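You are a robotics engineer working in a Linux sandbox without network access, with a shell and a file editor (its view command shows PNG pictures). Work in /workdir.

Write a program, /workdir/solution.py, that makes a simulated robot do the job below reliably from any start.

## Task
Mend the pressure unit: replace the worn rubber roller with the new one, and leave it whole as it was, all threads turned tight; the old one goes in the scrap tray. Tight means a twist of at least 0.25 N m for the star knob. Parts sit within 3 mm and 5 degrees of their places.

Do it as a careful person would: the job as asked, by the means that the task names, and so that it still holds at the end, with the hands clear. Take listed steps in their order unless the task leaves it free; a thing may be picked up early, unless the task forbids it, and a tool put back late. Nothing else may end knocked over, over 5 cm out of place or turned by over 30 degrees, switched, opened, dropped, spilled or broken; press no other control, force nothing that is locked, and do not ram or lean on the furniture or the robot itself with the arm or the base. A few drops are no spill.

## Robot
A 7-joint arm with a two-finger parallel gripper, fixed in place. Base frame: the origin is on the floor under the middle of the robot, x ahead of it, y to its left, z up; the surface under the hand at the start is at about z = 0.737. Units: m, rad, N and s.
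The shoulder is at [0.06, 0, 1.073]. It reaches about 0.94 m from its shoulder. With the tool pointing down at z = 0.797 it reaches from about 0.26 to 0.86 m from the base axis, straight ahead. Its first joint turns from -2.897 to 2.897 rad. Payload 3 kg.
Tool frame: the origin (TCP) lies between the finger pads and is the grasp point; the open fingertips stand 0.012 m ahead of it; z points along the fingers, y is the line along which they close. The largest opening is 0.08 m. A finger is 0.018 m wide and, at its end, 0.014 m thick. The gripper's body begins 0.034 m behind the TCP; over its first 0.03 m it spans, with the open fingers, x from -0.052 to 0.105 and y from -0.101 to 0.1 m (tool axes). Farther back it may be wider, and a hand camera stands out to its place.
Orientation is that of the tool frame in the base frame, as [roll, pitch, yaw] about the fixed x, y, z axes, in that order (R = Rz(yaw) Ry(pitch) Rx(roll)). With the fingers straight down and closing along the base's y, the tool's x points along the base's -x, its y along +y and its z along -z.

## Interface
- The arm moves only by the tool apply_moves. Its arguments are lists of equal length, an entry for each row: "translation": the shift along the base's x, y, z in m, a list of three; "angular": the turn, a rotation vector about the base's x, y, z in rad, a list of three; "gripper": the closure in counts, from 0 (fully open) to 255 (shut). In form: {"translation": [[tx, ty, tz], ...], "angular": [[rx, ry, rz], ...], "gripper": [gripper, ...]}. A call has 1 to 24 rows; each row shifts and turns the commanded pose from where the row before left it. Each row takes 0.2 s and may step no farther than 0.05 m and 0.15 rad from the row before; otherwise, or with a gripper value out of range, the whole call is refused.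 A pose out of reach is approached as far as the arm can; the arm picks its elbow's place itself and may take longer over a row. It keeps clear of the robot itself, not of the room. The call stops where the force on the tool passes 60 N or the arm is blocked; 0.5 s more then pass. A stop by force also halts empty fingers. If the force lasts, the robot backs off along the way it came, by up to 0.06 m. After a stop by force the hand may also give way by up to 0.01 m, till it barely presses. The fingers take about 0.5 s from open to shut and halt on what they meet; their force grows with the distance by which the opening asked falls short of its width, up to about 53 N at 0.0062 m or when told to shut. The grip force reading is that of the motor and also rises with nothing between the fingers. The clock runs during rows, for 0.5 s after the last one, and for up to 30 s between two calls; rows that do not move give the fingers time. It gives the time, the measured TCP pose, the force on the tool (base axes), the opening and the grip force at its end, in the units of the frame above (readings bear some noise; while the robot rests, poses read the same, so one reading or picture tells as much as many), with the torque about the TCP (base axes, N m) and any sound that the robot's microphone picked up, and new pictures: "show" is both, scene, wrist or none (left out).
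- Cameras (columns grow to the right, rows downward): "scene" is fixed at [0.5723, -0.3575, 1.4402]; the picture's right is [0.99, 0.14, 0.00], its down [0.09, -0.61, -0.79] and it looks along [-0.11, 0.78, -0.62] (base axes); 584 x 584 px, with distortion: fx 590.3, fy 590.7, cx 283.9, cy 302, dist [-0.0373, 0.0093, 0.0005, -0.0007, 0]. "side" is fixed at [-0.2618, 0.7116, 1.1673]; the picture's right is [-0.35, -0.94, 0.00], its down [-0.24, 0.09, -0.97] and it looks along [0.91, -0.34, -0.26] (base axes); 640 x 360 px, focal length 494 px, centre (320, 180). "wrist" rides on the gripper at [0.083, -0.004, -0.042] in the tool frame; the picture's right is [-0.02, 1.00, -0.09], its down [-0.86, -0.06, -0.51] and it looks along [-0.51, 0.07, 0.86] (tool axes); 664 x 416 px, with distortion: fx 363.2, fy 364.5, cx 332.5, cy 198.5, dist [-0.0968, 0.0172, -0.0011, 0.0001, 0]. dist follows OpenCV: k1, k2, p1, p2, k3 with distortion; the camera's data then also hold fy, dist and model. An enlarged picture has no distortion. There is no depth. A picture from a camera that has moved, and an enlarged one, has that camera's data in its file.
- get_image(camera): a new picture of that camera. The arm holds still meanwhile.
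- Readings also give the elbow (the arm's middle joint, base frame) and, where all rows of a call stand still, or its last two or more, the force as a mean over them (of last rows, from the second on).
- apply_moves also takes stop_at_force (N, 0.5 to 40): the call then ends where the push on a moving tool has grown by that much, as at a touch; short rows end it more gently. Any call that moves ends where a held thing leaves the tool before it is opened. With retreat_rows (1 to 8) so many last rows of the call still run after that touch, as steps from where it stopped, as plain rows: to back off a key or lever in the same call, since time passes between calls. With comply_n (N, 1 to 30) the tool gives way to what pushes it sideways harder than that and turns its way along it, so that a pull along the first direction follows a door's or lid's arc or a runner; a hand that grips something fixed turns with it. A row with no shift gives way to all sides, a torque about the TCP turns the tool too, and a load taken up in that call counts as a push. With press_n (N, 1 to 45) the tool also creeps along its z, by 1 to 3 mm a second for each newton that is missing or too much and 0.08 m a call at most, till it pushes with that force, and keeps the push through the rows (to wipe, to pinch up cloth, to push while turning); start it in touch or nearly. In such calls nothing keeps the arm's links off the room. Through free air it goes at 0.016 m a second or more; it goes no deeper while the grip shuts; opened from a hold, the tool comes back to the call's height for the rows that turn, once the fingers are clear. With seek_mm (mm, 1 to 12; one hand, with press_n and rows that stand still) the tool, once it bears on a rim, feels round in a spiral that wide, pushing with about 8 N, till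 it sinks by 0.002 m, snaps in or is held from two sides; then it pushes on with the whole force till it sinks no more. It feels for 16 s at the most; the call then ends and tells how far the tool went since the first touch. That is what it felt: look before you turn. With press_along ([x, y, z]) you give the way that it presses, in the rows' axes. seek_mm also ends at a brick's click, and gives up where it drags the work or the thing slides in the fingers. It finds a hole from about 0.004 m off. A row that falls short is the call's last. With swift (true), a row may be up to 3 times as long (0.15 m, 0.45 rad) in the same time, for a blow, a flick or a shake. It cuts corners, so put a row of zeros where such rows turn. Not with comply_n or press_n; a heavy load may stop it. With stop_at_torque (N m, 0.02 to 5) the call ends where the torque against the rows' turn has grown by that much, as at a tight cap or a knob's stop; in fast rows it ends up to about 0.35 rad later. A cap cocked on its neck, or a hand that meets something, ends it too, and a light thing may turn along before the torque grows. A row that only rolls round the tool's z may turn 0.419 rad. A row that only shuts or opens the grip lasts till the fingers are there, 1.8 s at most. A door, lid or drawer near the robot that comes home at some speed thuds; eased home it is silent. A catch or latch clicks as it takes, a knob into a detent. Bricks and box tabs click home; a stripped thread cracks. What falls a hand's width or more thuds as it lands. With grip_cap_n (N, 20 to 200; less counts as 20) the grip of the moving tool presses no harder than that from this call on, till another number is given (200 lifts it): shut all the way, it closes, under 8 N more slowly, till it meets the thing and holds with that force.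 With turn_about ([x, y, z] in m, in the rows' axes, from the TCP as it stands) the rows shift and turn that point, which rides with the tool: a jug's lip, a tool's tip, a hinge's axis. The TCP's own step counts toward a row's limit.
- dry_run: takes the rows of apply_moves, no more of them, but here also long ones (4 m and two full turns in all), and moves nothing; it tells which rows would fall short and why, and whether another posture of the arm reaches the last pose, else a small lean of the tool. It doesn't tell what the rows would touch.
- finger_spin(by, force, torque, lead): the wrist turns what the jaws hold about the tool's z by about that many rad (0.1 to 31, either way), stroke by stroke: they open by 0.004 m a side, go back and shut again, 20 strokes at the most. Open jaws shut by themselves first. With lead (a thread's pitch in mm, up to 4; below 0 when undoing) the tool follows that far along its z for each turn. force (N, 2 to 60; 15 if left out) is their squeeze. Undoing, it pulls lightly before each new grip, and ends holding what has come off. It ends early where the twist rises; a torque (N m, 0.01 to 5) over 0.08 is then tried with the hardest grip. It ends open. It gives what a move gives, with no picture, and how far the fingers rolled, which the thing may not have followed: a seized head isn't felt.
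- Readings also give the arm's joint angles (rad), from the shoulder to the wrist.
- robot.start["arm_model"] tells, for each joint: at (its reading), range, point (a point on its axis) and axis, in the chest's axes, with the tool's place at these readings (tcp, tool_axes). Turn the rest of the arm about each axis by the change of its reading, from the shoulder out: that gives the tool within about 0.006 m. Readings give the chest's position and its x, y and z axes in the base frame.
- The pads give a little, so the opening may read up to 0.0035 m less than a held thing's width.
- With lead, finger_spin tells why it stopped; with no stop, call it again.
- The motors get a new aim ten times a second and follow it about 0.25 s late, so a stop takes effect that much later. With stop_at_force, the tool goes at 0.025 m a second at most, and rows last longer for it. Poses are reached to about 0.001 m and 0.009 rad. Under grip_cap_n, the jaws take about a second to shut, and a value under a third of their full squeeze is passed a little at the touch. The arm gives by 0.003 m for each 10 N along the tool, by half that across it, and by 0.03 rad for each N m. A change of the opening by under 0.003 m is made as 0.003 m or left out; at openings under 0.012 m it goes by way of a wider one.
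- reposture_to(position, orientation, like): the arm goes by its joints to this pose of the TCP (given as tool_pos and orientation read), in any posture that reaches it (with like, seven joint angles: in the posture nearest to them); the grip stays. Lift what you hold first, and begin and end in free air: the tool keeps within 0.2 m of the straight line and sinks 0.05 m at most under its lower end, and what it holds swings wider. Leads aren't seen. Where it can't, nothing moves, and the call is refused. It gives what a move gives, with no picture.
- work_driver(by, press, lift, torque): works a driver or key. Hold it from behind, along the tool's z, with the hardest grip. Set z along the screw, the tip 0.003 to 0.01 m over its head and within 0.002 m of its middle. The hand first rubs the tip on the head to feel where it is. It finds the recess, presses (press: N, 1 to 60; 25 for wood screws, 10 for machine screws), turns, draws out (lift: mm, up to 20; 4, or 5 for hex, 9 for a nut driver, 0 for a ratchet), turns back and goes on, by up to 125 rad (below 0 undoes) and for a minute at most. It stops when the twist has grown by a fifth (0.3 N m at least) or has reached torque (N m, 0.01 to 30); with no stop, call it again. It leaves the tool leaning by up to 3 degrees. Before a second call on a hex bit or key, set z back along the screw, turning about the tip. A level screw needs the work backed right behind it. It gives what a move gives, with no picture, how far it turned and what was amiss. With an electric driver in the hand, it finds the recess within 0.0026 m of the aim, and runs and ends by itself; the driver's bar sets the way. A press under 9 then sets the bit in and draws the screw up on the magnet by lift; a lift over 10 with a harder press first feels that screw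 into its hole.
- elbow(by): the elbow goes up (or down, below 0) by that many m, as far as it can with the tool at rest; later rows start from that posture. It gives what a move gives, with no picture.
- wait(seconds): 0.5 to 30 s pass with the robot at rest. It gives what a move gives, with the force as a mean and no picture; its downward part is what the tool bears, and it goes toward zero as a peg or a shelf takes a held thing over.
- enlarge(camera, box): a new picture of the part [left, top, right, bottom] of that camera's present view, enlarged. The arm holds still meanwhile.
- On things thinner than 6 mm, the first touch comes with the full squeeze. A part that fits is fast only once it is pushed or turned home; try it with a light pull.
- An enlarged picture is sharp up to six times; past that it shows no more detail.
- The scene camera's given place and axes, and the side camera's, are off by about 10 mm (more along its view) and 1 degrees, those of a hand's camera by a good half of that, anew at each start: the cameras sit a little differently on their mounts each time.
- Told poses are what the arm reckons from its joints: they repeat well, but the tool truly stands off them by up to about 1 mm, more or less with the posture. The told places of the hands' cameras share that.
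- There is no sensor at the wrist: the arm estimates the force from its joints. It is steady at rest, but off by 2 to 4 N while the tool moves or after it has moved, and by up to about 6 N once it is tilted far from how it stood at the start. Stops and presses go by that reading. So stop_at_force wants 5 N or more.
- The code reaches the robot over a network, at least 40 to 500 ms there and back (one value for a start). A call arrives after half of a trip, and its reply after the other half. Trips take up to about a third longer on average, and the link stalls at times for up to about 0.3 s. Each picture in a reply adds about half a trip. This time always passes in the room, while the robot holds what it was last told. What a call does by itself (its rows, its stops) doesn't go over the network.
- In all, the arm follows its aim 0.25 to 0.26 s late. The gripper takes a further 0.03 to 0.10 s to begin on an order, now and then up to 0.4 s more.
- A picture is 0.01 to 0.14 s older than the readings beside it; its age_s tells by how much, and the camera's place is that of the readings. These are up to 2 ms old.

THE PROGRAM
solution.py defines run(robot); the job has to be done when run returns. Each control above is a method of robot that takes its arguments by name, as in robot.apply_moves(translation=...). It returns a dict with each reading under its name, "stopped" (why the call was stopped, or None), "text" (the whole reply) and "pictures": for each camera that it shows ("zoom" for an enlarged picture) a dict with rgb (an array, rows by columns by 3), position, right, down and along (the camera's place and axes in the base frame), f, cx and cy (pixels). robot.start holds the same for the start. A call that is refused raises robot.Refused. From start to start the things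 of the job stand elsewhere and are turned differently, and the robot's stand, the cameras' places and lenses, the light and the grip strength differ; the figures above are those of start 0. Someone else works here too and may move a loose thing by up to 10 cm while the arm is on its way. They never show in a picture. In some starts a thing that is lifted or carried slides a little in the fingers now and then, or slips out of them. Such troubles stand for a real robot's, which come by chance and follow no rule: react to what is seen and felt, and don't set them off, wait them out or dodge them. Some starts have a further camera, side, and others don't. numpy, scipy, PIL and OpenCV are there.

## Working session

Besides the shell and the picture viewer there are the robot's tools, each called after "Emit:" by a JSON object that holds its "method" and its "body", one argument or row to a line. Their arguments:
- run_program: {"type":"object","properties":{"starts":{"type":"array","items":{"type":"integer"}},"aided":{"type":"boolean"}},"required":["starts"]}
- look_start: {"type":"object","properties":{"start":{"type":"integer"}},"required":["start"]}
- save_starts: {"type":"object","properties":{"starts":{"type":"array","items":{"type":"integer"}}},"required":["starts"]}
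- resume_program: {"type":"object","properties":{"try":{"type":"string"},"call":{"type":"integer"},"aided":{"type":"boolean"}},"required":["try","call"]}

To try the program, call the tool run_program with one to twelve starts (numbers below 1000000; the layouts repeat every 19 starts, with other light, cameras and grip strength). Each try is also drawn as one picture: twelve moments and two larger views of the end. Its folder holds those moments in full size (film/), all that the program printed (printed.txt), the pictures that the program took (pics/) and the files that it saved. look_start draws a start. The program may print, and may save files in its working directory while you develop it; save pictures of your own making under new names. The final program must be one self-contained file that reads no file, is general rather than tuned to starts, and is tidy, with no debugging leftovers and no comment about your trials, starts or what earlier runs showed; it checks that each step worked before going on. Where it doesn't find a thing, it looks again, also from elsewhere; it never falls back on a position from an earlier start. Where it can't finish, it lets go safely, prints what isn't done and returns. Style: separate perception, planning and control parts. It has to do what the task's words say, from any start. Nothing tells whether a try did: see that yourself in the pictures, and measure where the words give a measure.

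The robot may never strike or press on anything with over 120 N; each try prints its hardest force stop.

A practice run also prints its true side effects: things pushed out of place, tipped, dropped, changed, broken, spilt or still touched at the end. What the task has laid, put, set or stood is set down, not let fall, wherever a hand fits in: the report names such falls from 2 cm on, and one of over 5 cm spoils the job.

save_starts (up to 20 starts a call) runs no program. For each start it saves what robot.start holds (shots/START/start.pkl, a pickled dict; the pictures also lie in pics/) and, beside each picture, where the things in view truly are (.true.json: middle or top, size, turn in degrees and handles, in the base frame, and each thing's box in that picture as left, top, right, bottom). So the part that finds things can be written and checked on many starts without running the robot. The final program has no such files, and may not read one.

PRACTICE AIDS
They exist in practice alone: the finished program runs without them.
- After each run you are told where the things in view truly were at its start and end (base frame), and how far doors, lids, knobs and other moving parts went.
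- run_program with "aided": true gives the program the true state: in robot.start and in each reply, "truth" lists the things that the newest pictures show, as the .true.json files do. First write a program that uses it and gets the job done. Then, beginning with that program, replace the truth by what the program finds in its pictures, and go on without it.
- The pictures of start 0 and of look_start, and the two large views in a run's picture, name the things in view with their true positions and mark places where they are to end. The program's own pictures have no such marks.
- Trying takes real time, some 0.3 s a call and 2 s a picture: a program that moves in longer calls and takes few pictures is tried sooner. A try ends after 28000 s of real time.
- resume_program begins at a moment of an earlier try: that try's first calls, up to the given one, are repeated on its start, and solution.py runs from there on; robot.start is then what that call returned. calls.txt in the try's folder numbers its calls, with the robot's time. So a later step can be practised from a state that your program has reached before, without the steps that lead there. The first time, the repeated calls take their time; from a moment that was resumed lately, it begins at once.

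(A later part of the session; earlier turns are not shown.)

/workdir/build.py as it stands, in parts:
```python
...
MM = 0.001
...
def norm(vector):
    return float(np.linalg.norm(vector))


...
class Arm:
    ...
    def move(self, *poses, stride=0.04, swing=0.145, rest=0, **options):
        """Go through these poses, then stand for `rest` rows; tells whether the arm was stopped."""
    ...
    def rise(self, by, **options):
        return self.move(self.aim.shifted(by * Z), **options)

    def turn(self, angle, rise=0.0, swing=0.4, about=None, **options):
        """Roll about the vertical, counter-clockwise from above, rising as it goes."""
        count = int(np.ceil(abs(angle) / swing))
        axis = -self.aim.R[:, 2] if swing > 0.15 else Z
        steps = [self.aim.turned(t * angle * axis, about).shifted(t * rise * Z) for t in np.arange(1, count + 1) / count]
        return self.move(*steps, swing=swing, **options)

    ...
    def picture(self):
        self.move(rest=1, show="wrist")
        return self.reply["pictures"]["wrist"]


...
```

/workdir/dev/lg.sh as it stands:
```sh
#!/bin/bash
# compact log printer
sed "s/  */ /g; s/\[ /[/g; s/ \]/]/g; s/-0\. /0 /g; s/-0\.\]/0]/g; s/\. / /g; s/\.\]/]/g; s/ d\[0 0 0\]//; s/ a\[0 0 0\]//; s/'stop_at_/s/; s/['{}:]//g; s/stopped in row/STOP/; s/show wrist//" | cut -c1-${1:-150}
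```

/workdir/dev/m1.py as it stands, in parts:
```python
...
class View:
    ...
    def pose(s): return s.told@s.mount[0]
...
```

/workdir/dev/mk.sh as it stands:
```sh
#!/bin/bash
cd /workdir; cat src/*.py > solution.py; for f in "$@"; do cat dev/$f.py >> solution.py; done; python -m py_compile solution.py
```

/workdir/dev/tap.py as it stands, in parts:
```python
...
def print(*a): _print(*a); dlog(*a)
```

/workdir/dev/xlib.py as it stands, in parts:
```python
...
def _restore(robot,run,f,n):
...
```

Emit:
{"method": "run_program", "body": {
  "starts": [100,101,102,103,104,105,106,107,108,109]
}}

```text
start 100: the program ran to its end; ended at 3721 s after 1057 calls; force stops 0; side effects: pu base on the floor; pu steel2 on the floor; pu base was pushed out of place; pu knob1 was turned back after it was tightened; picture: runs/023_start100/film.png
truly, at the start (base frame, m): new roller middle [0.386, 0.622, 0.749], turned -45.0 degrees; steel roller middle [0.184, 0.614, 0.774], turned 3.0 degrees; steel roller middle [0.23, 0.617, 0.774], turned 3.0 degrees; bridge plate middle [0.176, 0.614, 0.806], turned 3.0 degrees; finger guard middle [0.176, 0.614, 0.806], turned 3.0 degrees; star knob middle [0.082, 0.609, 0.829], turned -161.0 degrees; star knob middle [0.27, 0.619, 0.828], turned 3.0 degrees; worn rubber roller middle [0.126, 0.611, 0.767], turned 3.0 degrees; scrap top [0.531, 0.594, 0.735], turned -11.0 degrees; roller base middle [0.176, 0.614, 0.779], turned 3.0 degrees
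truly, at the end (base frame, m): new roller middle [0.127, 0.276, 0.067], turned -17.0 degrees; steel roller middle [0.153, 0.328, 0.059], turned 84.0 degrees; steel roller middle [0.173, 0.367, 0.048], turned 82.0 degrees; bridge plate middle [0.152, 0.327, 0.092], turned 63.0 degrees; finger guard middle [0.153, 0.327, 0.092], turned 63.0 degrees; star knob middle [0.114, 0.251, 0.137], turned 95.0 degrees; star knob middle [0.196, 0.414, 0.09], turned -85.0 degrees; worn rubber roller middle [0.535, 0.608, 0.754], turned 60.0 degrees; scrap top [0.531, 0.594, 0.735], turned -11.0 degrees; scrap tray middle [0.531, 0.594, 0.747], turned -11.0 degrees
Trying again, as the worn roller slipped out of the fingers.
Trying again, as the fingers missed the bridge plate.
The bridge plate isn't seen where it was; looking for it.
The unit isn't seen where it was; looking for it.
Trying again, as the fingers missed the second star knob.
The unit isn't seen where it was; looking for it.
The unit isn't seen where it was; looking for it.
Trying again, as the unit is nowhere to be seen.
The unit isn't seen where it was; looking for it.
Trying again, as the unit is nowhere to be seen.
The unit isn't seen where it was; looking for it.
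Trying again, as the unit is nowhere to be seen.
The unit isn't seen where it was; looking for it.
Trying again, as the unit is nowhere to be seen.
The unit isn't seen where it was; looking for it.
Giving up, as the unit is nowhere to be seen. Not done: fit the second star knob; see that the worn roller is still in the scrap tray.
cpu 2007 calls 1057 pics 168

start 101: the program ran to its end; ended at 949 s after 473 calls; force stops 0; side effects: none; picture: runs/023_start101/film.png
truly, at the start (base frame, m): new roller middle [0.277, 0.445, 0.756], turned -112.0 degrees; steel roller middle [0.116, 0.562, 0.781], turned 10.0 degrees; steel roller middle [0.161, 0.57, 0.781], turned 10.0 degrees; bridge plate middle [0.109, 0.56, 0.812], turned 10.0 degrees; finger guard middle [0.109, 0.56, 0.812], turned 10.0 degrees; star knob middle [0.017, 0.544, 0.835], turned 10.0 degrees; star knob middle [0.2, 0.577, 0.836], turned 90.0 degrees; worn rubber roller middle [0.06, 0.552, 0.774], turned 10.0 degrees; scrap top [0.429, 0.581, 0.743], turned -5.0 degrees; roller base middle [0.109, 0.56, 0.786], turned 10.0 degrees
truly, at the end (base frame, m): new roller middle [0.06, 0.553, 0.774], turned -157.0 degrees; steel roller middle [0.116, 0.563, 0.781], turned 10.0 degrees; steel roller middle [0.161, 0.571, 0.781], turned 10.0 degrees; bridge plate middle [0.109, 0.562, 0.812], turned 10.0 degrees; finger guard middle [0.11, 0.562, 0.812], turned 10.0 degrees; star knob middle [0.017, 0.545, 0.835], turned 89.0 degrees; star knob middle [0.2, 0.578, 0.835], turned 160.0 degrees; worn rubber roller middle [0.431, 0.594, 0.761], turned 56.0 degrees; scrap top [0.429, 0.582, 0.743], turned -5.0 degrees; scrap tray middle [0.429, 0.582, 0.754],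 turned -5.0 degrees; roller base middle [0.109, 0.562, 0.786], turned 10.0 degrees; roller leaflet middle [0.164, 0.842, 0.871], turned -18.0 degrees
The worn roller isn't seen where it was; looking for it.
The collar isn't seen where it was; looking for it.
The worn roller isn't seen where it was; looking for it.
The unit is mended.
cpu 64 calls 473 pics 49

start 102: the program ran to its end; ended at 1216 s after 627 calls; force stops 0; side effects: none; picture: runs/023_start102/film.png
truly, at the start (base frame, m): new roller middle [0.713, 0.338, 0.752], turned -115.0 degrees; brass collar middle [0.427, 0.46, 0.796], turned -36.0 degrees; steel roller middle [0.475, 0.426, 0.777], turned -36.0 degrees; steel roller middle [0.513, 0.398, 0.777], turned -36.0 degrees; bridge plate middle [0.468, 0.43, 0.809], turned -36.0 degrees; finger guard middle [0.468, 0.43, 0.809], turned -36.0 degrees; star knob middle [0.391, 0.486, 0.833], turned 91.0 degrees; star knob middle [0.546, 0.374, 0.832], turned -36.0 degrees; worn rubber roller middle [0.427, 0.46, 0.77], turned -36.0 degrees; scrap top [0.725, 0.173, 0.737], turned -45.0 degrees; roller base middle [0.468, 0.43, 0.782], turned -36.0 degrees
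truly, at the end (base frame, m): new roller middle [0.43, 0.463, 0.77], turned -176.0 degrees; brass collar middle [0.43, 0.462, 0.796], turned -52.0 degrees; steel roller middle [0.477, 0.427, 0.777], turned -37.0 degrees; steel roller middle [0.514, 0.399, 0.777], turned -37.0 degrees; bridge plate middle [0.47, 0.432, 0.809], turned -37.0 degrees; finger guard middle [0.47, 0.432, 0.809], turned -37.0 degrees; star knob middle [0.394, 0.49, 0.832], turned 132.0 degrees; star knob middle [0.547, 0.375, 0.832], turned -58.0 degrees; worn rubber roller middle [0.738, 0.184, 0.756], turned 12.0 degrees; scrap top [0.725, 0.173, 0.737], turned -45.0 degrees; scrap tray middle [0.725, 0.173, 0.748], turned -45.0 degrees; roller base middle [0.47, 0.432, 0.782], turned -37.0 degrees
Trying again, as the first star knob slipped out of the fingers.
Trying again, as the first star knob isn't seen on the unit.
The unit is mended.
cpu 131 calls 627 pics 75

start 103: the program ran to its end; ended at 1069 s after 518 calls; force stops 0; side effects: pu base was pushed out of place; picture: runs/023_start103/film.png
truly, at the start (base frame, m): new roller middle [0.414, 0.423, 0.751], turned 93.0 degrees; steel roller middle [0.175, 0.543, 0.776], turned -3.0 degrees; steel roller middle [0.221, 0.541, 0.776], turned -3.0 degrees; bridge plate middle [0.168, 0.544, 0.807], turned -3.0 degrees; finger guard middle [0.168, 0.544, 0.807], turned -3.0 degrees; star knob middle [0.075, 0.548, 0.829], turned 114.0 degrees; star knob middle [0.26, 0.539, 0.829], turned -3.0 degrees; worn rubber roller middle [0.119, 0.546, 0.769], turned -3.0 degrees; scrap top [0.522, 0.494, 0.737], turned -7.0 degrees; roller base middle [0.168, 0.544, 0.78], turned -3.0 degrees
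truly, at the end (base frame, m): new roller middle [0.046, 0.588, 0.769], turned 175.0 degrees; steel roller middle [0.015, 0.636, 0.776], turned 123.0 degrees; steel roller middle [-0.01, 0.674, 0.776], turned 124.0 degrees; bridge plate middle [0.019, 0.629, 0.807], turned 124.0 degrees; finger guard middle [0.018, 0.629, 0.807], turned 124.0 degrees; star knob middle [0.07, 0.552, 0.829], turned -101.0 degrees; star knob middle [0.346, 0.498, 0.747], turned 4.0 degrees; worn rubber roller middle [0.522, 0.487, 0.755], turned 39.0 degrees; scrap top [0.522, 0.495, 0.737], turned -7.0 degrees; roller base middle [0.019, 0.629, 0.78], turned 124.0 degrees; roller leaflet middle [0.257, 0.78, 0.866], turned -14.0 degrees
The unit isn't seen where it was; looking for it.
Trying again, as the first star knob isn't seen on the unit.
Trying again, as the first star knob sticks on the unit.
Trying again, as the first star knob sticks on the unit.
Trying again, as the first star knob sticks on the unit.
Trying again, as the first star knob sticks on the unit.
Giving up, as the first star knob sticks on the unit. Not done: fit the first star knob; fit the second star knob; see that the worn roller is still in the scrap tray.
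cpu 168 calls 518 pics 62

start 104: the program ran to its end; ended at 1173 s after 591 calls; force stops 0; side effects: none; picture: runs/023_start104/film.png
truly, at the start (base frame, m): new roller middle [0.76, 0.377, 0.761], turned 130.0 degrees; brass collar middle [0.566, 0.478, 0.805], turned -45.0 degrees; steel roller middle [0.607, 0.437, 0.786], turned -45.0 degrees; steel roller middle [0.641, 0.404, 0.786], turned -45.0 degrees; bridge plate middle [0.602, 0.442, 0.819], turned -45.0 degrees; finger guard middle [0.602, 0.442, 0.819], turned -45.0 degrees; star knob middle [0.534, 0.51, 0.842], turned 109.0 degrees; star knob middle [0.67, 0.375, 0.842], turned -45.0 degrees; worn rubber roller middle [0.566, 0.478, 0.779], turned -45.0 degrees; scrap top [0.85, 0.269, 0.746], turned 130.0 degrees
truly, at the end (base frame, m): new roller middle [0.565, 0.476, 0.779], turned 84.0 degrees; steel roller middle [0.606, 0.435, 0.786], turned -45.0 degrees; steel roller middle [0.639, 0.402, 0.786], turned -45.0 degrees; bridge plate middle [0.601, 0.44, 0.819], turned -45.0 degrees; finger guard middle [0.6, 0.441, 0.819], turned -46.0 degrees; star knob middle [0.533, 0.509, 0.842], turned 52.0 degrees; star knob middle [0.668, 0.373, 0.842], turned 116.0 degrees; worn rubber roller middle [0.846, 0.267, 0.765], turned 12.0 degrees; scrap top [0.85, 0.269, 0.746], turned 130.0 degrees; scrap tray middle [0.85, 0.269, 0.757], turned 130.0 degrees; roller base middle [0.601, 0.441, 0.791], turned -45.0 degrees; roller leaflet middle [0.946, 0.617, 0.875], turned -50.0 degrees
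The unit is mended.
cpu 60 calls 591 pics 49

start 105: the program ran to its end; ended at 914 s after 472 calls; force stops 0; side effects: none; picture: runs/023_start105/film.png
truly, at the start (base frame, m): new roller middle [0.462, 0.602, 0.748], turned -124.0 degrees; steel roller middle [0.269, 0.714, 0.773], turned -14.0 degrees; steel roller middle [0.312, 0.703, 0.773], turned -14.0 degrees; bridge plate middle [0.262, 0.715, 0.803], turned -14.0 degrees; finger guard middle [0.262, 0.715, 0.803], turned -14.0 degrees; star knob middle [0.174, 0.737, 0.825], turned -14.0 degrees; star knob middle [0.35, 0.694, 0.827], turned -160.0 degrees; worn rubber roller middle [0.215, 0.727, 0.766], turned -14.0 degrees; scrap top [0.587, 0.674, 0.735], turned -24.0 degrees
truly, at the end (base frame, m): new roller middle [0.215, 0.726, 0.766], turned 176.0 degrees; steel roller middle [0.269, 0.713, 0.773], turned -14.0 degrees; steel roller middle [0.312, 0.703, 0.773], turned -14.0 degrees; bridge plate middle [0.261, 0.715, 0.803], turned -14.0 degrees; finger guard middle [0.263, 0.715, 0.803], turned -14.0 degrees; star knob middle [0.174, 0.736, 0.825], turned 137.0 degrees; star knob middle [0.35, 0.694, 0.825], turned -5.0 degrees; worn rubber roller middle [0.592, 0.676, 0.752], turned 35.0 degrees; scrap top [0.588, 0.674, 0.735], turned -24.0 degrees; scrap tray middle [0.588, 0.674, 0.745], turned -24.0 degrees; roller base middle [0.262, 0.715, 0.777], turned -14.0 degrees; roller leaflet middle [0.402, 0.94, 0.864], turned -7.0 degrees
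The second star knob isn't seen where it was; looking for it.
The unit is mended.
cpu 62 calls 472 pics 45

start 106: the program ran to its end; ended at 1044 s after 468 calls; force stops 0; side effects: none; picture: runs/023_start106/film.png
truly, at the start (base frame, m): new roller middle [0.184, -0.463, 0.756], turned -77.0 degrees; steel roller middle [0.37, -0.437, 0.781], turned -123.0 degrees; steel roller middle [0.346, -0.475, 0.781], turned -123.0 degrees; bridge plate middle [0.374, -0.431, 0.812], turned -123.0 degrees; finger guard middle [0.374, -0.431, 0.812], turned -123.0 degrees; star knob middle [0.424, -0.353, 0.834], turned -123.0 degrees; star knob middle [0.325, -0.508, 0.834], turned 34.0 degrees; worn rubber roller middle [0.401, -0.39, 0.774], turned -123.0 degrees; scrap top [0.17, -0.665, 0.743], turned -132.0 degrees; roller base middle [0.374, -0.431, 0.785], turned -123.0 degrees; roller leaflet middle [0.598, -0.495, 0.871], turned -124.0 degrees
truly, at the end (base frame, m): new roller middle [0.415, -0.405, 0.774], turned -143.0 degrees; steel roller middle [0.379, -0.448, 0.781], turned -130.0 degrees; steel roller middle [0.35, -0.482, 0.781], turned -130.0 degrees; bridge plate middle [0.384, -0.442, 0.812], turned -130.0 degrees; finger guard middle [0.383, -0.442, 0.812], turned -131.0 degrees; star knob middle [0.443, -0.372, 0.834], turned -64.0 degrees; star knob middle [0.324, -0.512, 0.834], turned -167.0 degrees; worn rubber roller middle [0.179, -0.671, 0.76], turned -86.0 degrees; scrap top [0.17, -0.665, 0.743], turned -132.0 degrees; scrap tray middle [0.17, -0.665, 0.754], turned -132.0 degrees; roller base middle [0.384, -0.442, 0.785], turned -130.0 degrees
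The worn roller isn't seen where it was; looking for it.
The first star knob isn't seen where it was; looking for it.
The second star knob isn't seen where it was; looking for it.
The unit isn't seen where it was; looking for it.
The unit is mended.
cpu 84 calls 468 pics 51

start 107: the program ran to its end; ended at 148 s after 117 calls; force stops 0; side effects: none; picture: runs/023_start107/film.png
truly, at the start (base frame, m): new roller middle [0.357, 0.59, 0.751], turned 162.0 degrees; steel roller middle [0.16, 0.696, 0.776], turned 6.0 degrees; steel roller middle [0.205, 0.701, 0.776], turned 6.0 degrees; bridge plate middle [0.152, 0.696, 0.808], turned 6.0 degrees; finger guard middle [0.152, 0.696, 0.808], turned 6.0 degrees; star knob middle [0.059, 0.686, 0.831], turned 125.0 degrees; star knob middle [0.245, 0.706, 0.83], turned 6.0 degrees; worn rubber roller middle [0.103, 0.69, 0.769], turned 6.0 degrees; scrap top [0.481, 0.695, 0.737], turned 3.0 degrees
truly, at the end (base frame, m): new roller middle [0.357, 0.59, 0.751], turned 162.0 degrees; steel roller middle [0.16, 0.696, 0.776], turned 6.0 degrees; steel roller middle [0.205, 0.701, 0.776], turned 6.0 degrees; bridge plate middle [0.152, 0.696, 0.808], turned 6.0 degrees; finger guard middle [0.152, 0.696, 0.808], turned 6.0 degrees; star knob middle [0.059, 0.686, 0.831], turned 125.0 degrees; star knob middle [0.245, 0.706, 0.83], turned 6.0 degrees; worn rubber roller middle [0.103, 0.69, 0.769], turned 6.0 degrees; scrap top [0.481, 0.695, 0.737], turned 3.0 degrees; roller base middle [0.152, 0.696, 0.781], turned 6.0 degrees
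Trying again, as the fingers missed the first star knob.
Trying again, as the fingers missed the first star knob.
Trying again, as the fingers missed the first star knob.
Trying again, as the fingers missed the first star knob.
Trying again, as the fingers missed the first star knob.
Giving up, as the fingers missed the first star knob. Not done: take off the first star knob; take off the second star knob; take off the finger guard; take off the bridge plate; take off the collar; put the worn roller in the scrap tray; fit the new roller; fit the collar; fit the bridge plate; fit the finger guard; fit the first star knob; fit the second star knob; see that the worn roller is still in the scrap tray.
cpu 42 calls 117 pics 15

start 108: the program ran to its end; ended at 988 s after 529 calls; force stops 0; side effects: none; picture: runs/023_start108/film.png
truly, at the start (base frame, m): new roller middle [0.602, 0.315, 0.757], turned -103.0 degrees; steel roller middle [0.474, 0.51, 0.782], turned -58.0 degrees; steel roller middle [0.498, 0.472, 0.782], turned -58.0 degrees; bridge plate middle [0.47, 0.517, 0.813], turned -58.0 degrees; finger guard middle [0.47, 0.517, 0.813], turned -58.0 degrees; star knob middle [0.42, 0.596, 0.837], turned -145.0 degrees; star knob middle [0.519, 0.438, 0.836], turned 47.0 degrees; worn rubber roller middle [0.444, 0.559, 0.775], turned -58.0 degrees; scrap top [0.735, 0.255, 0.743], turned -58.0 degrees
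truly, at the end (base frame, m): new roller middle [0.444, 0.561, 0.775], turned -164.0 degrees; steel roller middle [0.474, 0.513, 0.782], turned -59.0 degrees; steel roller middle [0.497, 0.474, 0.782], turned -59.0 degrees; bridge plate middle [0.47, 0.519, 0.813], turned -59.0 degrees; finger guard middle [0.47, 0.52, 0.813], turned -59.0 degrees; star knob middle [0.421, 0.599, 0.836], turned 89.0 degrees; star knob middle [0.518, 0.439, 0.836], turned -78.0 degrees; worn rubber roller middle [0.747, 0.261, 0.761], turned 16.0 degrees; scrap top [0.736, 0.256, 0.743], turned -58.0 degrees; scrap tray middle [0.736, 0.256, 0.755], turned -58.0 degrees; roller base middle [0.47, 0.519, 0.787], turned -59.0 degrees
The worn roller isn't seen where it was; looking for it.
The first star knob isn't seen where it was; looking for it.
The worn roller isn't seen where it was; looking for it.
The unit is mended.
cpu 60 calls 529 pics 52

start 109: the program ran to its end; ended at 1027 s after 507 calls; force stops 0; side effects: none; picture: runs/023_start109/film.png
truly, at the start (base frame, m): new roller middle [0.272, 0.6, 0.753], turned -86.0 degrees; steel roller middle [0.115, 0.709, 0.778], turned 14.0 degrees; steel roller middle [0.159, 0.72, 0.778], turned 14.0 degrees; bridge plate middle [0.108, 0.708, 0.809], turned 14.0 degrees; finger guard middle [0.108, 0.708, 0.809], turned 14.0 degrees; star knob middle [0.018, 0.686, 0.831], turned 14.0 degrees; star knob middle [0.198, 0.73, 0.834], turned -41.0 degrees; worn rubber roller middle [0.06, 0.696, 0.771], turned 14.0 degrees
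truly, at the end (base frame, m): new roller middle [0.062, 0.699, 0.771], turned -132.0 degrees; steel roller middle [0.117, 0.713, 0.778], turned 14.0 degrees; steel roller middle [0.161, 0.723, 0.778], turned 14.0 degrees; bridge plate middle [0.11, 0.711, 0.809], turned 14.0 degrees; finger guard middle [0.11, 0.711, 0.809], turned 14.0 degrees; star knob middle [0.02, 0.689, 0.831], turned 31.0 degrees; star knob middle [0.2, 0.733, 0.831], turned -12.0 degrees; worn rubber roller middle [0.416, 0.703, 0.758], turned 77.0 degrees; scrap top [0.414, 0.701, 0.74], turned -163.0 degrees; scrap tray middle [0.414, 0.701, 0.751], turned -163.0 degrees; roller leaflet middle [0.19, 0.925, 0.868], turned -12.0 degrees; roller base middle [0.11, 0.711, 0.783], turned 14.0 degrees
The unit is mended.
cpu 64 calls 507 pics 44
```

```bash
cd /workdir && awk '/== refit first/,/Trying again/' runs/023_start103/log.txt | grep -E "storque|stop_at_torque|height_on|convincing unit|n1 d.*a\[ ?-?0\. +-?0\. +-1.7" | bash dev/lg.sh 125 | head -40; echo; awk '/== set_aside first/,/Trying again/' runs/023_start107/log.txt | bash dev/lg.sh 130; grep calibrate runs/023_start107/log.txt | cut -c1-200
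```

```text
 * convincing unit True q0.64 c1.00 [165.2 546.7 732.9] y-2.37 t0.0 s0.942
 #282 t537 n10 d[-0.3 0.4 0] a[0 0 -80.2] g255 press_n 7, storque 0.5 -> p[73.1 551.2 844.6] y-5.8 F[0 2.2 4.7] T-0.16 w34.8 
 * convincing unit True q0.73 c1.00 [164.5 546.9 734.9] y-2.76 t0.0 s0.942
 * height_on_pin first star knob 5.19
 #296 t560 n11 d[0 0 -0.8] a[-1.7 0 -240.5] g255 storque 0.35 -> p[71.8 553.4 843.1] y-166.5 F[-1.1 -0.9 14.7] T-0.07 w34.8 q
 #304 t571 n11 d[0 0 -0.8] a[0.3 0.4 -240.7] g255 storque 0.35 -> p[74.1 552.5 842] y-166.5 F[2.9 -1.3 11.9] T-0.14 w34.8 q1.
 #309 t580 n11 d[0 0 -0.8] a[0.3 -2.1 -240.9] g255 storque 0.35 -> p[73.6 552.7 841.1] y-167.2 F[0.5 -1.1 12.2] T-0.01 w34.8 
 #314 t590 n11 d[0 0 -0.8] a[-0.2 0.6 -241] g255 storque 0.35 -> p[74.2 552.8 840.6] y-167.3 F[3.1 -0.9 12.8] T0.0 w34.8 q1.4
 #320 t600 n10 d[0 0 -0.8] a[0.9 0.2 -228.5] g255 storque 0.35 -> p[73.3 552.1 839.6] y-154.7 F[1.3 0.1 9.9] T-0.03 w34.8 q1.
 #326 t613 n24 d[0 0 -0.3] a[0 0 -82.4] g255 storque 0.35 -> p[72.3 552.7 840.4] y-8.3 F[0.7 -1.3 11.7] T-0.01 w34.8 q-1.04 
 #327 t618 n23 d[0 0 -0.3] a[0 0 -79] g255 storque 0.35 -> p[72.3 552.9 840.2] y-87.5 F[0.6 -1.5 10.5] T0.02 w34.8 q0.20 
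 #328 t623 n23 d[0 0 -0.3] a[0 0 -79] g255 storque 0.35 -> p[72.5 552.9 839.9] y-166.1 F[1.6 -0.8 10.9] T-0.05 w34.8 q1.44 
 #334 t636 n24 d[0 0 -0.3] a[0 0 -82.5] g255 storque 0.35 -> p[71.9 553.9 840.1] y-8.7 F[-0.9 -1 14.9] T0.01 w34.8 q-1.04 
 #335 t641 n23 d[0 0 -0.3] a[0 0 -79] g255 storque 0.35 -> p[73.3 554 839.9] y-88.0 F[1.1 -0.6 10.4] T-0.08 w34.8 q0.19 
 #336 t646 n23 d[0 0 -0.3] a[0 0 -79] g255 storque 0.35 -> p[74.3 553 839.4] y-167.0 F[2.1 -1.1 13.2] T-0.03 w34.8 q1.44 
 #343 t660 n24 d[0 0 -0.3] a[0 0 -82.4] g255 storque 0.35 -> p[71.7 553.5 838.9] y-8.4 F[-0.6 0.5 13.4] T-0.12 w34.8 q-1.06 
 #344 t666 n23 d[0 0 -0.3] a[0 0 -78.9] g255 storque 0.35 -> p[73 553.6 838.8] y-75.8 F[0.3 -0.3 0.6] T-0.26 w34.8 q-0.01 STO
 #346 t667 n1 a[0 0 -1.7] g255 -> p[73.1 554.8 838.5] y-76.7 F[1 -0.9 10.9] T-0.01 w34.8 q0.01 
 #347 t668 n1 a[0 0 -1.7] g255 -> p[73.1 555.1 838.4] y-78.4 F[0.7 -1.2 14.2] T0.26 w34.8 q0.03 
 #348 t669 n1 a[0 0 -1.7] g255 -> p[73.3 555.3 838.5] y-79.8 F[1.1 -1.1 11.7] T0.32 w34.8 q0.05 
 #349 t670 n1 a[0 0 -1.7] g255 -> p[73.3 555.9 838.6] y-81.6 F[1.7 1 12.8] T0.42 w34.8 q0.08 
 #350 t670 n1 a[0 0 -1.7] g255 -> p[72.5 555.7 838.5] y-83.4 F[3.1 -0.3 13.5] T0.22 w34.8 q0.11 
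 #351 t672 n1 a[0 0 -1.7] g255 -> p[72.7 555.8 838.4] y-85.1 F[0.5 0.4 11.9] T0.37 w34.8 q0.14 
 #352 t672 n1 a[0 0 -1.7] g255 -> p[73 555.2 838.5] y-87.0 F[1.5 -1.4 14.4] T-0.09 w34.8 q0.17 
 #353 t673 n1 a[0 0 -1.7] g255 -> p[73.1 555.6 838.4] y-88.6 F[1.5 1 11.9] T0.2 w34.8 q0.20 
 #354 t674 n1 a[0 0 -1.7] g255 -> p[72.5 555.6 838.4] y-90.4 F[-1 -0.4 14.9] T0.26 w34.8 q0.23 
 #355 t675 n1 a[0 0 -1.7] g255 -> p[72.9 555.4 838.3] y-92.1 F[0.7 -0.5 12.6] T0.08 w34.8 q0.25 
 #356 t676 n1 a[0 0 -1.7] g255 -> p[72.8 555.5 838.2] y-93.8 F[-0.1 0.1 12] T-0.01 w34.8 q0.28 
 #357 t676 n1 a[0 0 -1.7] g255 -> p[72.9 555.7 838.2] y-95.7 F[0.5 -1 11.4] T0.0 w34.8 q0.31 
 #359 t682 n21 d[0 0 -0.2] a[0 0 -70.3] g255 storque 0.35 -> p[72.5 555.2 837.7] y-166.4 F[0.8 -2.4 10.5] T0.08 w34.8 q1.43 
 #365 t694 n24 d[0 0 -0.3] a[0 0 -81.4] g255 storque 0.35 -> p[72.2 552.9 838.8] y-7.0 F[1 -2.7 13.9] T0.16 w34.6 q-1.07 
 #366 t700 n24 d[0 0 -0.3] a[0 0 -81.4] g255 storque 0.35 -> p[71.2 552.5 838.7] y-82.8 F[0.7 0.3 0.5] T-0.22 w34.8 q0.10 STO
 #368 t702 n1 a[0 0 -1.7] g255 -> p[70.3 553.7 838.6] y-83.3 F[0.4 -1.4 15] T0.18 w34.8 q0.11 
 #369 t702 n1 a[0 0 -1.7] g255 -> p[70.2 554.1 838.5] y-84.5 F[-1.1 -3.2 14] T0.57 w34.8 q0.13 
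 #370 t703 n1 a[0 0 -1.7] g255 -> p[70.3 553.7 838.4] y-86.5 F[-1.4 -2.4 15.1] T0.35 w34.8 q0.16 
 #371 t704 n1 a[0 0 -1.7] g255 -> p[70.3 553.9 838.3] y-87.9 F[-0.5 -1.8 14] T0.49 w34.8 q0.19 
 #372 t705 n1 a[0 0 -1.7] g255 -> p[70.4 553.9 838.1] y-89.7 F[1 -4.3 13.4] T0.4 w34.8 q0.21 
 * convincing unit False q0.11 c1.00 [162.1 552.9 733.8] y1.11 t0.0 s0.942
 * convincing unit False q0.26 c1.00 [44.8 589 732.4] y-55.31 t0.0 s0.942
 * convincing unit False q0.25 c1.00 [72.6 548.6 732.4] y-55.34 t0.0 s0.942

== set_aside first star knob call 20 t 52
 #21 t60 n14 d[61.3 168.1 -228.4] a[-3.8 2.4 60.3] g0 -> p[-5.1 515 1122] y-149.4 F[-1.2 -2.6 -0.2] T-0.15 w80.0 q0.36 
 #22 t61 n1 g0  -> p[-5.2 514.9 1122] y-149.4 F[-1.3 -2.7 0] T-0.15 w80.0 q0.36 
 v9 
 * convincing unit True q0.85 c1.00 [147.6 691.8 743.7] y6.15 t0.0 s0.944
 * convincing first star knob True q0.86 c0.95 [55.6 681.8 826.6] y4.07 t0.0 s0.944
 * height_on_pin first star knob 1.09
 #23 t63 n12 d[60.7 166.9 -249.3] a[-1.6 4.3 -15.5] g104 -> p[-5.2 516.1 1121.9] y-149.4 F[-0.5 -3 0.1] T-0.16 w47.0 q0.36 
 #24 t64 n22 d[20.6 56.1 -92.1] a[-0.6 1.4 -5.3] g104 sforce 10 -> p[-4.3 516.9 1121] y-149.4 F[-0.5 -3 0.5] T-0.16 w47.0 q0.36 
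 #25 t65 n22 d[20.6 56.1 -92.1] a[-0.6 1.4 -5.3] g104 sforce 10 -> p[-4.4 516.9 1121] y-149.4 F[-0.5 -3 0.5] T-0.16 w47.0 q0.36 
 #26 t66 n21 d[19.6 53.6 -87.9] a[-0.6 1.3 -5] g104 sforce 10 -> p[-4.4 516.9 1121] y-149.4 F[-0.6 -3 0.5] T-0.16 w47.0 q0.36 
 #27 t66 n9 d[60 165 -271.3] a[-1.8 4.1 -15.6] g104 -> p[-4.4 516.9 1121] y-149.4 F[-0.5 -3 0.5] T-0.16 w47.0 q0.36 
 #28 t67 n5 d[36 99 -162.8] a[-1.1 2.5 -9.3] g104 -> p[-4.4 516.9 1121] y-149.4 F[-0.5 -3 0.6] T-0.16 w47.0 q0.36 
 #29 t68 n5 d[36 99 -162.8] a[-1.1 2.5 -9.3] g104 -> p[-4.4 516.9 1121] y-149.4 F[-0.5 -3 0.6] T-0.17 w47.0 q0.36 
 #30 t69 n5 d[36 99 -162.8] a[-1.1 2.5 -9.3] g104 -> p[-4.4 516.9 1121] y-149.4 F[-0.5 -3 0.6] T-0.17 w47.0 q0.36 
 #31 t70 n5 d[36 99 -162.8] a[-1.1 2.5 -9.3] g104 -> p[-4.4 516.9 1121] y-149.4 F[-0.6 -3.1 0.7] T-0.17 w47.0 q0.36 
 #32 t70 n5 d[36 99 -162.8] a[-1.1 2.5 -9.3] g104 -> p[-4.4 516.9 1121] y-149.4 F[-0.4 -2.9 0.6] T-0.17 w47.0 q0.36 
 #33 t71 n5 d[36 99 -162.8] a[-1.1 2.5 -9.3] g104 -> p[-4.4 516.9 1121] y-149.4 F[-0.5 -3 0.6] T-0.17 w47.0 q0.36 
 #34 t72 n2 g255 -> p[-4.4 516.9 1121] y-149.4 F[-0.6 -3 0.5] T-0.16 w0.0 q0.36 
Trying again, as the fingers missed the first star knob.
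  * calibrate [3.7 1.7 2.8] [  2.  -10.8   5.6] [147.4 692.  743.7] y6.12 t0.0 s0.944 [0.82, 0.85, 0.86, 0.85, 0.85, 0.86, 0.8]
```

```bash
cd /workdir && grep -E "^==|Trying|isn't" runs/023_start100/log.txt | sed -n '9,22p' | cut -c1-80; awk '/== refit first/,/missed the second/' runs/023_start100/log.txt | grep -E "^==|stopped|height_on|convincing unit T|n1 d.*a\[ ?-?0\. +-?0\. +-1.7" | bash dev/lg.sh 115 | head -70
```

```text
== refit new roller call 211 t 428
== refit collar call 233 t 461
== refit bridge plate call 253 t 493
Trying again, as the fingers missed the bridge plate.
The bridge plate isn't seen where it was; looking for it.
== refit finger guard call 286 t 544
== refit first star knob call 313 t 581
The unit isn't seen where it was; looking for it.
== refit second star knob call 471 t 829
Trying again, as the fingers missed the second star knob.
The unit isn't seen where it was; looking for it.
The unit isn't seen where it was; looking for it.
Trying again, as the unit is nowhere to be seen.
The unit isn't seen where it was; looking for it.
== refit first star knob call 313 t 581
 * convincing unit True q0.69 c1.00 [175.6 615.6 730.4] y2.67 t0.0 s0.954
 #331 t611 n9 d[0 0 -24.7] g255 sforce 10 -> p[82.1 611 844.7] y72.9 F[0.7 -1.7 2.8] T-0.03 w35.3 q-2.35 STOP 6 the
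 * convincing unit True q0.73 c1.00 [176 615.9 730.8] y2.44 t0.0 s0.954
 * height_on_pin first star knob 5.54
 #399 t756 n24 d[0 0 -0.3] a[0 0 -82.4] g255 storque 0.35 -> p[82.4 612 837] y39.5 F[-1 -0.4 2.5] T-0.19 w35.1 q-1.
 #401 t757 n1 a[0 0 -1.7] g255 -> p[82.2 613.7 836.7] y38.5 F[1.9 -2.7 17.2] T0.25 w35.1 q-1.81 
 #402 t758 n1 a[0 0 -1.7] g255 -> p[82.1 614.3 836.9] y37.0 F[-0.9 -1.6 16.7] T0.2 w35.1 q-1.79 
 #403 t759 n1 a[0 0 -1.7] g255 -> p[82.1 614.3 836.9] y35.4 F[1.2 -2.8 13.5] T0.2 w35.1 q-1.76 
 #404 t760 n1 a[0 0 -1.7] g255 -> p[82 614.2 836.9] y33.6 F[-1 2.1 14.6] T0.19 w35.1 q-1.74 
 #405 t760 n1 a[0 0 -1.7] g255 -> p[82 614.6 836.9] y31.7 F[-1.5 1 15.1] T0.14 w35.1 q-1.71 
 #406 t761 n1 a[0 0 -1.7] g255 -> p[82 614.5 836.8] y30.1 F[-1.5 3.1 13.6] T0.25 w35.1 q-1.68 
 #407 t762 n1 a[0 0 -1.7] g255 -> p[81.9 614.2 836.8] y28.4 F[0.4 2.8 10.4] T0.19 w35.1 q-1.65 
 #408 t763 n1 a[0 0 -1.7] g255 -> p[81.6 614.5 836.8] y26.7 F[-0.2 -2.9 18] T0.13 w35.1 q-1.62 
 #409 t764 n1 a[0 0 -1.7] g255 -> p[81.5 614.7 836.6] y25.1 F[-2 -2.7 18.1] T0.15 w35.1 q-1.60 
 #410 t764 n1 a[0 0 -1.7] g255 -> p[81.6 615.2 836.6] y23.5 F[-2.3 2.1 15.3] T0.38 w35.1 q-1.57 
 #411 t765 n1 a[0 0 -1.7] g255 -> p[81.9 614.7 836.5] y21.9 F[-2.2 -1.5 17.7] T0.32 w35.3 q-1.55 
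 #412 t766 n1 a[0 0 -1.7] g255 -> p[82.3 614.1 836.7] y19.9 F[0 -0.7 20] T0.18 w35.3 q-1.52 
 #413 t767 n1 a[0 0 -1.7] g255 -> p[82.7 614.6 836.7] y18.3 F[-0.1 4.8 15.1] T0.42 w35.3 q-1.50 
 #414 t768 n1 a[0 0 -1.7] g255 -> p[82.8 614.2 836.6] y16.2 F[0.2 1.4 17] T0.25 w35.3 q-1.46 
 #415 t768 n1 a[0 0 -1.7] g255 -> p[82 614.2 836.5] y14.5 F[2.1 2.5 11.8] T0.21 w35.3 q-1.44 
 #416 t769 n1 a[0 0 -1.7] g255 -> p[81.8 615 836.5] y13.1 F[0.9 1 13.6] T0.26 w35.3 q-1.41 
 #417 t770 n1 a[0 0 -1.7] g255 -> p[81.6 614.7 836.4] y11.3 F[-0.5 -1.3 17] T0.2 w35.3 q-1.38 
 #418 t771 n1 a[0 0 -1.7] g255 -> p[81.7 614.5 836.5] y9.5 F[-0.8 1.7 13.1] T0.48 w35.3 q-1.35 
 #419 t772 n1 a[0 0 -1.7] g255 -> p[82.1 615 836.2] y7.8 F[-0.4 -2.8 12.9] T0.27 w35.2 q-1.33 
 #420 t772 n1 a[0 0 -1.7] g255 -> p[82.4 614.8 836.2] y5.9 F[-0.9 1.5 11] T0.19 w35.2 q-1.30 
 #421 t773 n1 a[0 0 -1.7] g255 -> p[82.5 614.6 836.1] y4.2 F[-0.2 0.9 13.6] T0.2 w35.2 q-1.27 
 #422 t774 n1 a[0 0 -1.7] g255 -> p[82.4 614.6 836.1] y2.4 F[-0.1 0.5 15.8] T0.29 w35.2 q-1.24 
 #423 t775 n1 a[0 0 -1.7] g255 -> p[82.3 614.6 836] y0.8 F[0.6 -2.6 18.7] T0.21 w35.2 q-1.22 
 #424 t776 n1 a[0 0 -1.7] g255 -> p[82.4 614.1 836] y-0.9 F[-0.9 0.5 14.9] T0.11 w35.2 q-1.19 
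 #425 t776 n1 a[0 0 -1.7] g255 -> p[82.7 613.8 836] y-2.6 F[-2.4 1.3 11.9] T0.17 w35.2 q-1.16 
 #426 t777 n1 a[0 0 -1.7] g255 -> p[82.5 613.8 835.9] y-4.4 F[-0.3 -4 13.4] T-0.11 w35.1 q-1.14 
 #427 t778 n1 a[0 0 -1.7] g255 -> p[82.4 614.4 836.2] y-6.1 F[-1.3 2.1 8.9] T0.04 w35.2 q-1.11 
 #428 t779 n1 a[0 0 -1.7] g255 -> p[82.1 614.1 836.1] y-7.8 F[0.9 -1.6 17.2] T0.08 w35.1 q-1.08 
 #429 t780 n1 a[0 0 -1.7] g255 -> p[82.4 614.5 836.1] y-9.4 F[1 -0.8 8.5] T-0.16 w35.1 q-1.06 
 #431 t782 n23 d[0 0 -0.3] a[0 0 -78.5] g255 storque 0.35 -> p[82.5 614.1 835.9] y-18.2 F[0.3 -0.1 6.4] T-0.22 w35.
 #433 t784 n1 a[0 0 -1.7] g255 -> p[82.4 616.4 835.5] y-19.2 F[0.4 -0.3 9.1] T-0.05 w35.1 q-0.91 
 #434 t784 n1 a[0 0 -1.7] g255 -> p[82.5 616.3 835.5] y-20.9 F[-1.4 -0.7 16.6] T0.34 w35.1 q-0.88 
 #435 t785 n1 a[0 0 -1.7] g255 -> p[82.7 616.2 835.5] y-22.7 F[-0.7 3.1 14] T0.25 w35.1 q-0.85 
 #436 t786 n1 a[0 0 -1.7] g255 -> p[82.1 616.3 835.4] y-24.3 F[0.2 -5.2 14.8] T0.19 w35.1 q-0.83 
 #437 t787 n1 a[0 0 -1.7] g255 -> p[82.4 616.1 835.4] y-26.1 F[1.5 -2.3 16.1] T0.27 w35.1 q-0.80 
 #438 t788 n1 a[0 0 -1.7] g255 -> p[82.5 615.7 835.5] y-27.7 F[0.5 -1.3 12.9] T0.02 w35.1 q-0.77 
 #439 t788 n1 a[0 0 -1.7] g255 -> p[82.2 616 835.5] y-29.5 F[1.4 -3.2 14.2] T-0.12 w35.1 q-0.74 
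 #440 t789 n1 a[0 0 -1.7] g255 -> p[82.5 615.8 835.5] y-31.3 F[0 0.2 11.2] T0.01 w35.1 q-0.72 
 #441 t790 n1 a[0 0 -1.7] g255 -> p[82.1 615.6 835.4] y-33.0 F[3.5 1.2 12] T0.06 w35.1 q-0.69 
 #443 t792 n20 d[0 0 -0.2] a[0 0 -68.6] g255 storque 0.35 -> p[82.6 616.2 835.4] y-34.2 F[-0.6 -2.3 1.2] T-0.3 w35.
 #445 t794 n1 a[0 0 -1.7] g255 -> p[82.9 618.3 835.3] y-35.0 F[2 2.1 14.1] T0.4 w35.1 q-0.66 
 #446 t794 n1 a[0 0 -1.7] g255 -> p[82.4 618 835.3] y-36.8 F[1.5 -3.5 13.5] T0.22 w35.1 q-0.63 
 #447 t795 n1 a[0 0 -1.7] g255 -> p[82.6 618 835.2] y-38.5 F[-2.3 -3.4 15.4] T0.49 w35.1 q-0.60 
 #448 t796 n1 a[0 0 -1.7] g255 -> p[83.4 618.5 835.1] y-40.1 F[0.1 -5.1 13.6] T0.16 w35.1 q-0.58 
 #449 t797 n1 a[0 0 -1.7] g255 -> p[82.9 618.4 835.1] y-41.9 F[1.1 0.7 13.6] T0.04 w35.1 q-0.55 
 #450 t798 n1 a[0 0 -1.7] g255 -> p[83.1 618.4 835.1] y-43.7 F[2.4 0.4 13] T0.16 w35.1 q-0.52 
 #451 t798 n1 a[0 0 -1.7] g255 -> p[83.3 618.4 835] y-45.4 F[1.3 -0.8 19] T0.55 w35.1 q-0.49 
 #452 t799 n1 a[0 0 -1.7] g255 -> p[82.6 618.6 834.9] y-47.2 F[0.5 0.2 17.6] T0.5 w35.1 q-0.46 
 #453 t800 n1 a[0 0 -1.7] g255 -> p[83 618.4 834.9] y-48.9 F[-1 -1.2 15.7] T0.23 w35.1 q-0.44 
 #454 t801 n1 a[0 0 -1.7] g255 -> p[82.9 618.6 834.9] y-50.7 F[-1 -3.9 16] T0.27 w35.1 q-0.41 
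 #455 t802 n1 a[0 0 -1.7] g255 -> p[83.2 618.5 835] y-52.2 F[-1.8 -3.4 15.5] T0.28 w35.1 q-0.39 
 #456 t802 n1 a[0 0 -1.7] g255 -> p[83.1 618.8 835] y-54.0 F[0 0.7 11.2] T-0.26 w35.1 q-0.36 
 #457 t803 n1 a[0 0 -1.7] g255 -> p[82.8 619 835] y-55.8 F[-0.1 0.9 15.4] T0.3 w35.1 q-0.33 
 #458 t804 n1 a[0 0 -1.7] g255 -> p[83.1 618.9 834.9] y-57.5 F[0 1.4 15.2] T0.37 w35.1 q-0.30 
 #459 t805 n1 a[0 0 -1.7] g255 -> p[82.7 619 834.9] y-59.3 F[-1.1 1.1 13.2] T0.09 w35.1 q-0.28 
 #460 t806 n1 a[0 0 -1.7] g255 -> p[83.1 618.8 834.9] y-60.9 F[-0.3 -0.3 10.9] T-0.03 w35.1 q-0.25 
 #461 t806 n1 a[0 0 -1.7] g255 -> p[83 619 834.9] y-62.6 F[-0.1 -2.1 12.9] T0.05 w35.1 q-0.23 
 #462 t807 n1 a[0 0 -1.7] g255 -> p[83.7 618.8 834.9] y-64.2 F[0.3 0.2 15.9] T0.47 w35.1 q-0.20 
 #463 t808 n1 a[0 0 -1.7] g255 -> p[83.3 618.5 834.9] y-66.0 F[1.5 -1.2 17.3] T0.54 w35.1 q-0.17 
 #464 t809 n1 a[0 0 -1.7] g255 -> p[82.5 618.2 834.9] y-67.8 F[1.1 -1.2 15.9] T0.4 w35.1 q-0.14 
 #465 t810 n1 a[0 0 -1.7] g255 -> p[82.7 618.1 834.9] y-69.5 F[1.3 -1.9 16.7] T0.44 w35.1 q-0.12 
 * convincing unit True q0.79 c1.00 [91.2 524.3 730.5] y-85.73 t0.0 s0.954
 * convincing unit True q0.79 c1.00 [91.4 524.3 730.5] y-85.78 t0.0 s0.954
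 * height_on_pin first star knob -1.23
```

```bash
cd /workdir && grep -E "#39[2-9] |#400 " runs/023_start100/log.txt | bash dev/lg.sh 150; head -n $(grep -n "#398 " runs/023_start100/log.txt | cut -d: -f1) runs/023_start100/log.txt | grep -E "^  v[0-9]+" | tail -1; cat > dev/x1.py <<'E'
def _run(robot):
    j=_restore(robot,'023_start100','v040.pkl',398); a=j.arm; a.opening=0
    def rel():
        a.picture(); T=_S['truth']; b=[t['yaw'] for t in T if 'base' in t['name']][0]
        k=min((t for t in T if 'knob' in t['name']),key=lambda t:norm(a.pose.p-t['centre']))['yaw']; return int(k-b),int(b)
    print(rel())
    a.rise(-8*MM)
    for k in range(16):
        a.turn(-0.08,swing=0.04); t=[a.torque]
        for _ in range(4): a.move(rest=1); t.append(a.torque)
        print(round(np.degrees(a.pose.yaw)),t,np.round(a.reply['mean force']),round(a.pose.p[2]*1000,1),rel())
E
dev/mk.sh tap xlib x1
```

```text
 #392 t734 n24 d[0 0 -0.3] a[0 0 -82.5] g255 storque 0.35 -> p[82 613.3 837.2] y-9.6 F[-3.2 -0.7 16.8] T-0.16 w35.2 q-1.05 
 #393 t741 n23 d[0 0 -0.3] a[0 0 -79] g255 storque 0.35 -> p[83 613.3 837.2] y-88.9 F[-0.9 2.2 13.9] T0.07 w35.2 q0.19 
 #394 t746 n23 d[0 0 -0.3] a[0 0 -79] g255 storque 0.35 -> p[83.9 612.7 836.6] y-168.0 F[-0.3 1.3 14.2] T0.02 w35.2 q1.42 
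 #395 t748 n3 d[0 0.2 5.9] g102 -> p[82.9 611.7 836.9] y-168.0 F[0 -1.5 1.9] T-0.07 w48.2 q1.42 
 #396 t750 n11 a[0 0 240.6] g102 -> p[83 611.7 837] y72.8 F[-0.6 -1.3 3.2] T-0.18 w48.2 q-2.37 
 #397 t752 n2 g255 -> p[82.9 611.7 837] y72.6 F[-0.6 -1 2] T-0.13 w35.1 q-2.36 
 #398 t752 n1 d[0 0 -5.7] g255 -> p[82.8 612.1 837.1] y72.5 F[0.3 -4.6 15.1] T-0.11 w35.1 q-2.36 
 #399 t756 n24 d[0 0 -0.3] a[0 0 -82.4] g255 storque 0.35 -> p[82.4 612 837] y39.5 F[-1 -0.4 2.5] T-0.19 w35.1 q-1.83 STOP 11 the torque grew by the a
 #400 t756 n1 d[0 0 -6] g255 -> p[82.4 612.9 836.7] y39.5 F[-0.5 -2.7 14.5] T-0.12 w35.1 q-1.83 
  v42 
```

Emit:
{"method": "resume_program", "body": {
  "try": "023_start100",
  "call": 398,
  "aided": true
}}

```text
start 100: the program ran to its end; ended at 835 s after 98 calls; force stops 0; side effects: pu knob1 is still touched; picture: runs/024_start100/film.png
truly, at the start (base frame, m): new roller middle [0.386, 0.622, 0.749], turned -45.0 degrees; steel roller middle [0.184, 0.614, 0.774], turned 3.0 degrees; steel roller middle [0.23, 0.617, 0.774], turned 3.0 degrees; bridge plate middle [0.176, 0.614, 0.806], turned 3.0 degrees; finger guard middle [0.176, 0.614, 0.806], turned 3.0 degrees; star knob middle [0.082, 0.609, 0.829], turned -161.0 degrees; star knob middle [0.27, 0.619, 0.828], turned 3.0 degrees; worn rubber roller middle [0.126, 0.611, 0.767], turned 3.0 degrees; scrap top [0.531, 0.594, 0.735], turned -11.0 degrees; roller base middle [0.176, 0.614, 0.779], turned 3.0 degrees
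truly, at the end (base frame, m): new roller middle [0.125, 0.598, 0.767], turned -100.0 degrees; steel roller middle [0.179, 0.577, 0.774], turned -21.0 degrees; steel roller middle [0.222, 0.56, 0.774], turned -21.0 degrees; bridge plate middle [0.171, 0.58, 0.806], turned -21.0 degrees; finger guard middle [0.172, 0.58, 0.806], turned -21.0 degrees; star knob middle [0.084, 0.614, 0.828], turned -67.0 degrees; star knob middle [0.283, 0.496, 0.745], turned -132.0 degrees; worn rubber roller middle [0.535, 0.608, 0.754], turned 60.0 degrees; scrap top [0.531, 0.594, 0.735], turned -11.0 degrees; roller base middle [0.172, 0.58, 0.779], turned -21.0 degrees; roller leaflet middle [0.289, 0.93, 0.864], turned 11.0 degrees
(2, 2)
68 [-0.07, -0.04, -0.04, -0.04, -0.04] [ 3. -5. 32.] 837.0 (-3, 2)
63 [-0.14, -0.09, -0.21, -0.13, -0.08] [ 0. -4. 31.] 836.8 (-7, 2)
59 [-0.07, -0.08, -0.06, 0.0, -0.07] [ 0. -2. 30.] 836.8 (-12, 2)
55 [-0.31, -0.31, -0.13, -0.14, -0.29] [-1. -2. 31.] 836.8 (-16, 2)
50 [-0.14, -0.25, -0.35, -0.22, -0.43] [-1. -1. 31.] 836.7 (-21, 2)
45 [-0.14, -0.23, -0.17, -0.22, -0.37] [-3. -1. 29.] 836.7 (-26, 2)
41 [-0.22, 0.02, -0.21, 0.03, -0.35] [ 1. -3. 29.] 836.5 (-29, 1)
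36 [0.34, 0.16, 0.24, -0.05, -0.08] [-1.  0. 28.] 836.1 (-33, 1)
32 [0.22, 0.3, 0.21, 0.14, 0.17] [-1. -3. 29.] 835.8 (-38, 1)
27 [0.47, 0.34, 0.1, 0.11, 0.02] [-1. -1. 27.] 835.6 (-41, 0)
23 [0.44, 0.23, 0.26, 0.01, 0.09] [-1. -1. 26.] 835.2 (-43, -2)
18 [0.17, 0.15, 0.12, -0.04, -0.11] [-1. -1. 26.] 834.9 (-44, -5)
13 [0.24, 0.11, 0.15, 0.13, -0.08] [-1. -2. 27.] 834.4 (-45, -9)
8 [0.28, 0.02, -0.1, -0.11, -0.03] [-1. -4. 24.] 834.4 (-44, -14)
4 [0.18, -0.01, 0.05, 0.06, -0.12] [ 2. -1. 24.] 834.4 (-44, -18)
0 [0.26, 0.14, -0.32, -0.25, -0.07] [-1. -2. 24.] 834.4 (-46, -21)
cpu 1 calls 496 pics 25
```

```bash
cd /workdir && cat > dev/x1.py <<'E'
def _run(robot):
    j=_restore(robot,'023_start100','v042.pkl',398); a=j.arm; a.opening=0
    def rel():
        a.picture(); T=_S['truth']; b=[t['yaw'] for t in T if 'base' in t['name']][0]
        k=min((t for t in T if 'knob' in t['name']),key=lambda t:norm(a.pose.p-t['centre']))['yaw']; return int(k-b),int(b)
    print(rel())
    a.move(rest=5,grip_cap_n=20)
    for k in range(14):
        a.turn(-0.08,swing=0.04); t=[a.torque]
        for _ in range(4): a.move(rest=1); t.append(a.torque)
        print(round(np.degrees(a.pose.yaw)),t,round(a.reply['mean force'][2]),round(a.width*1000,1),a.reply['grasp_force'],rel())
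E
dev/mk.sh tap xlib x1
```

```text
(no output)
```

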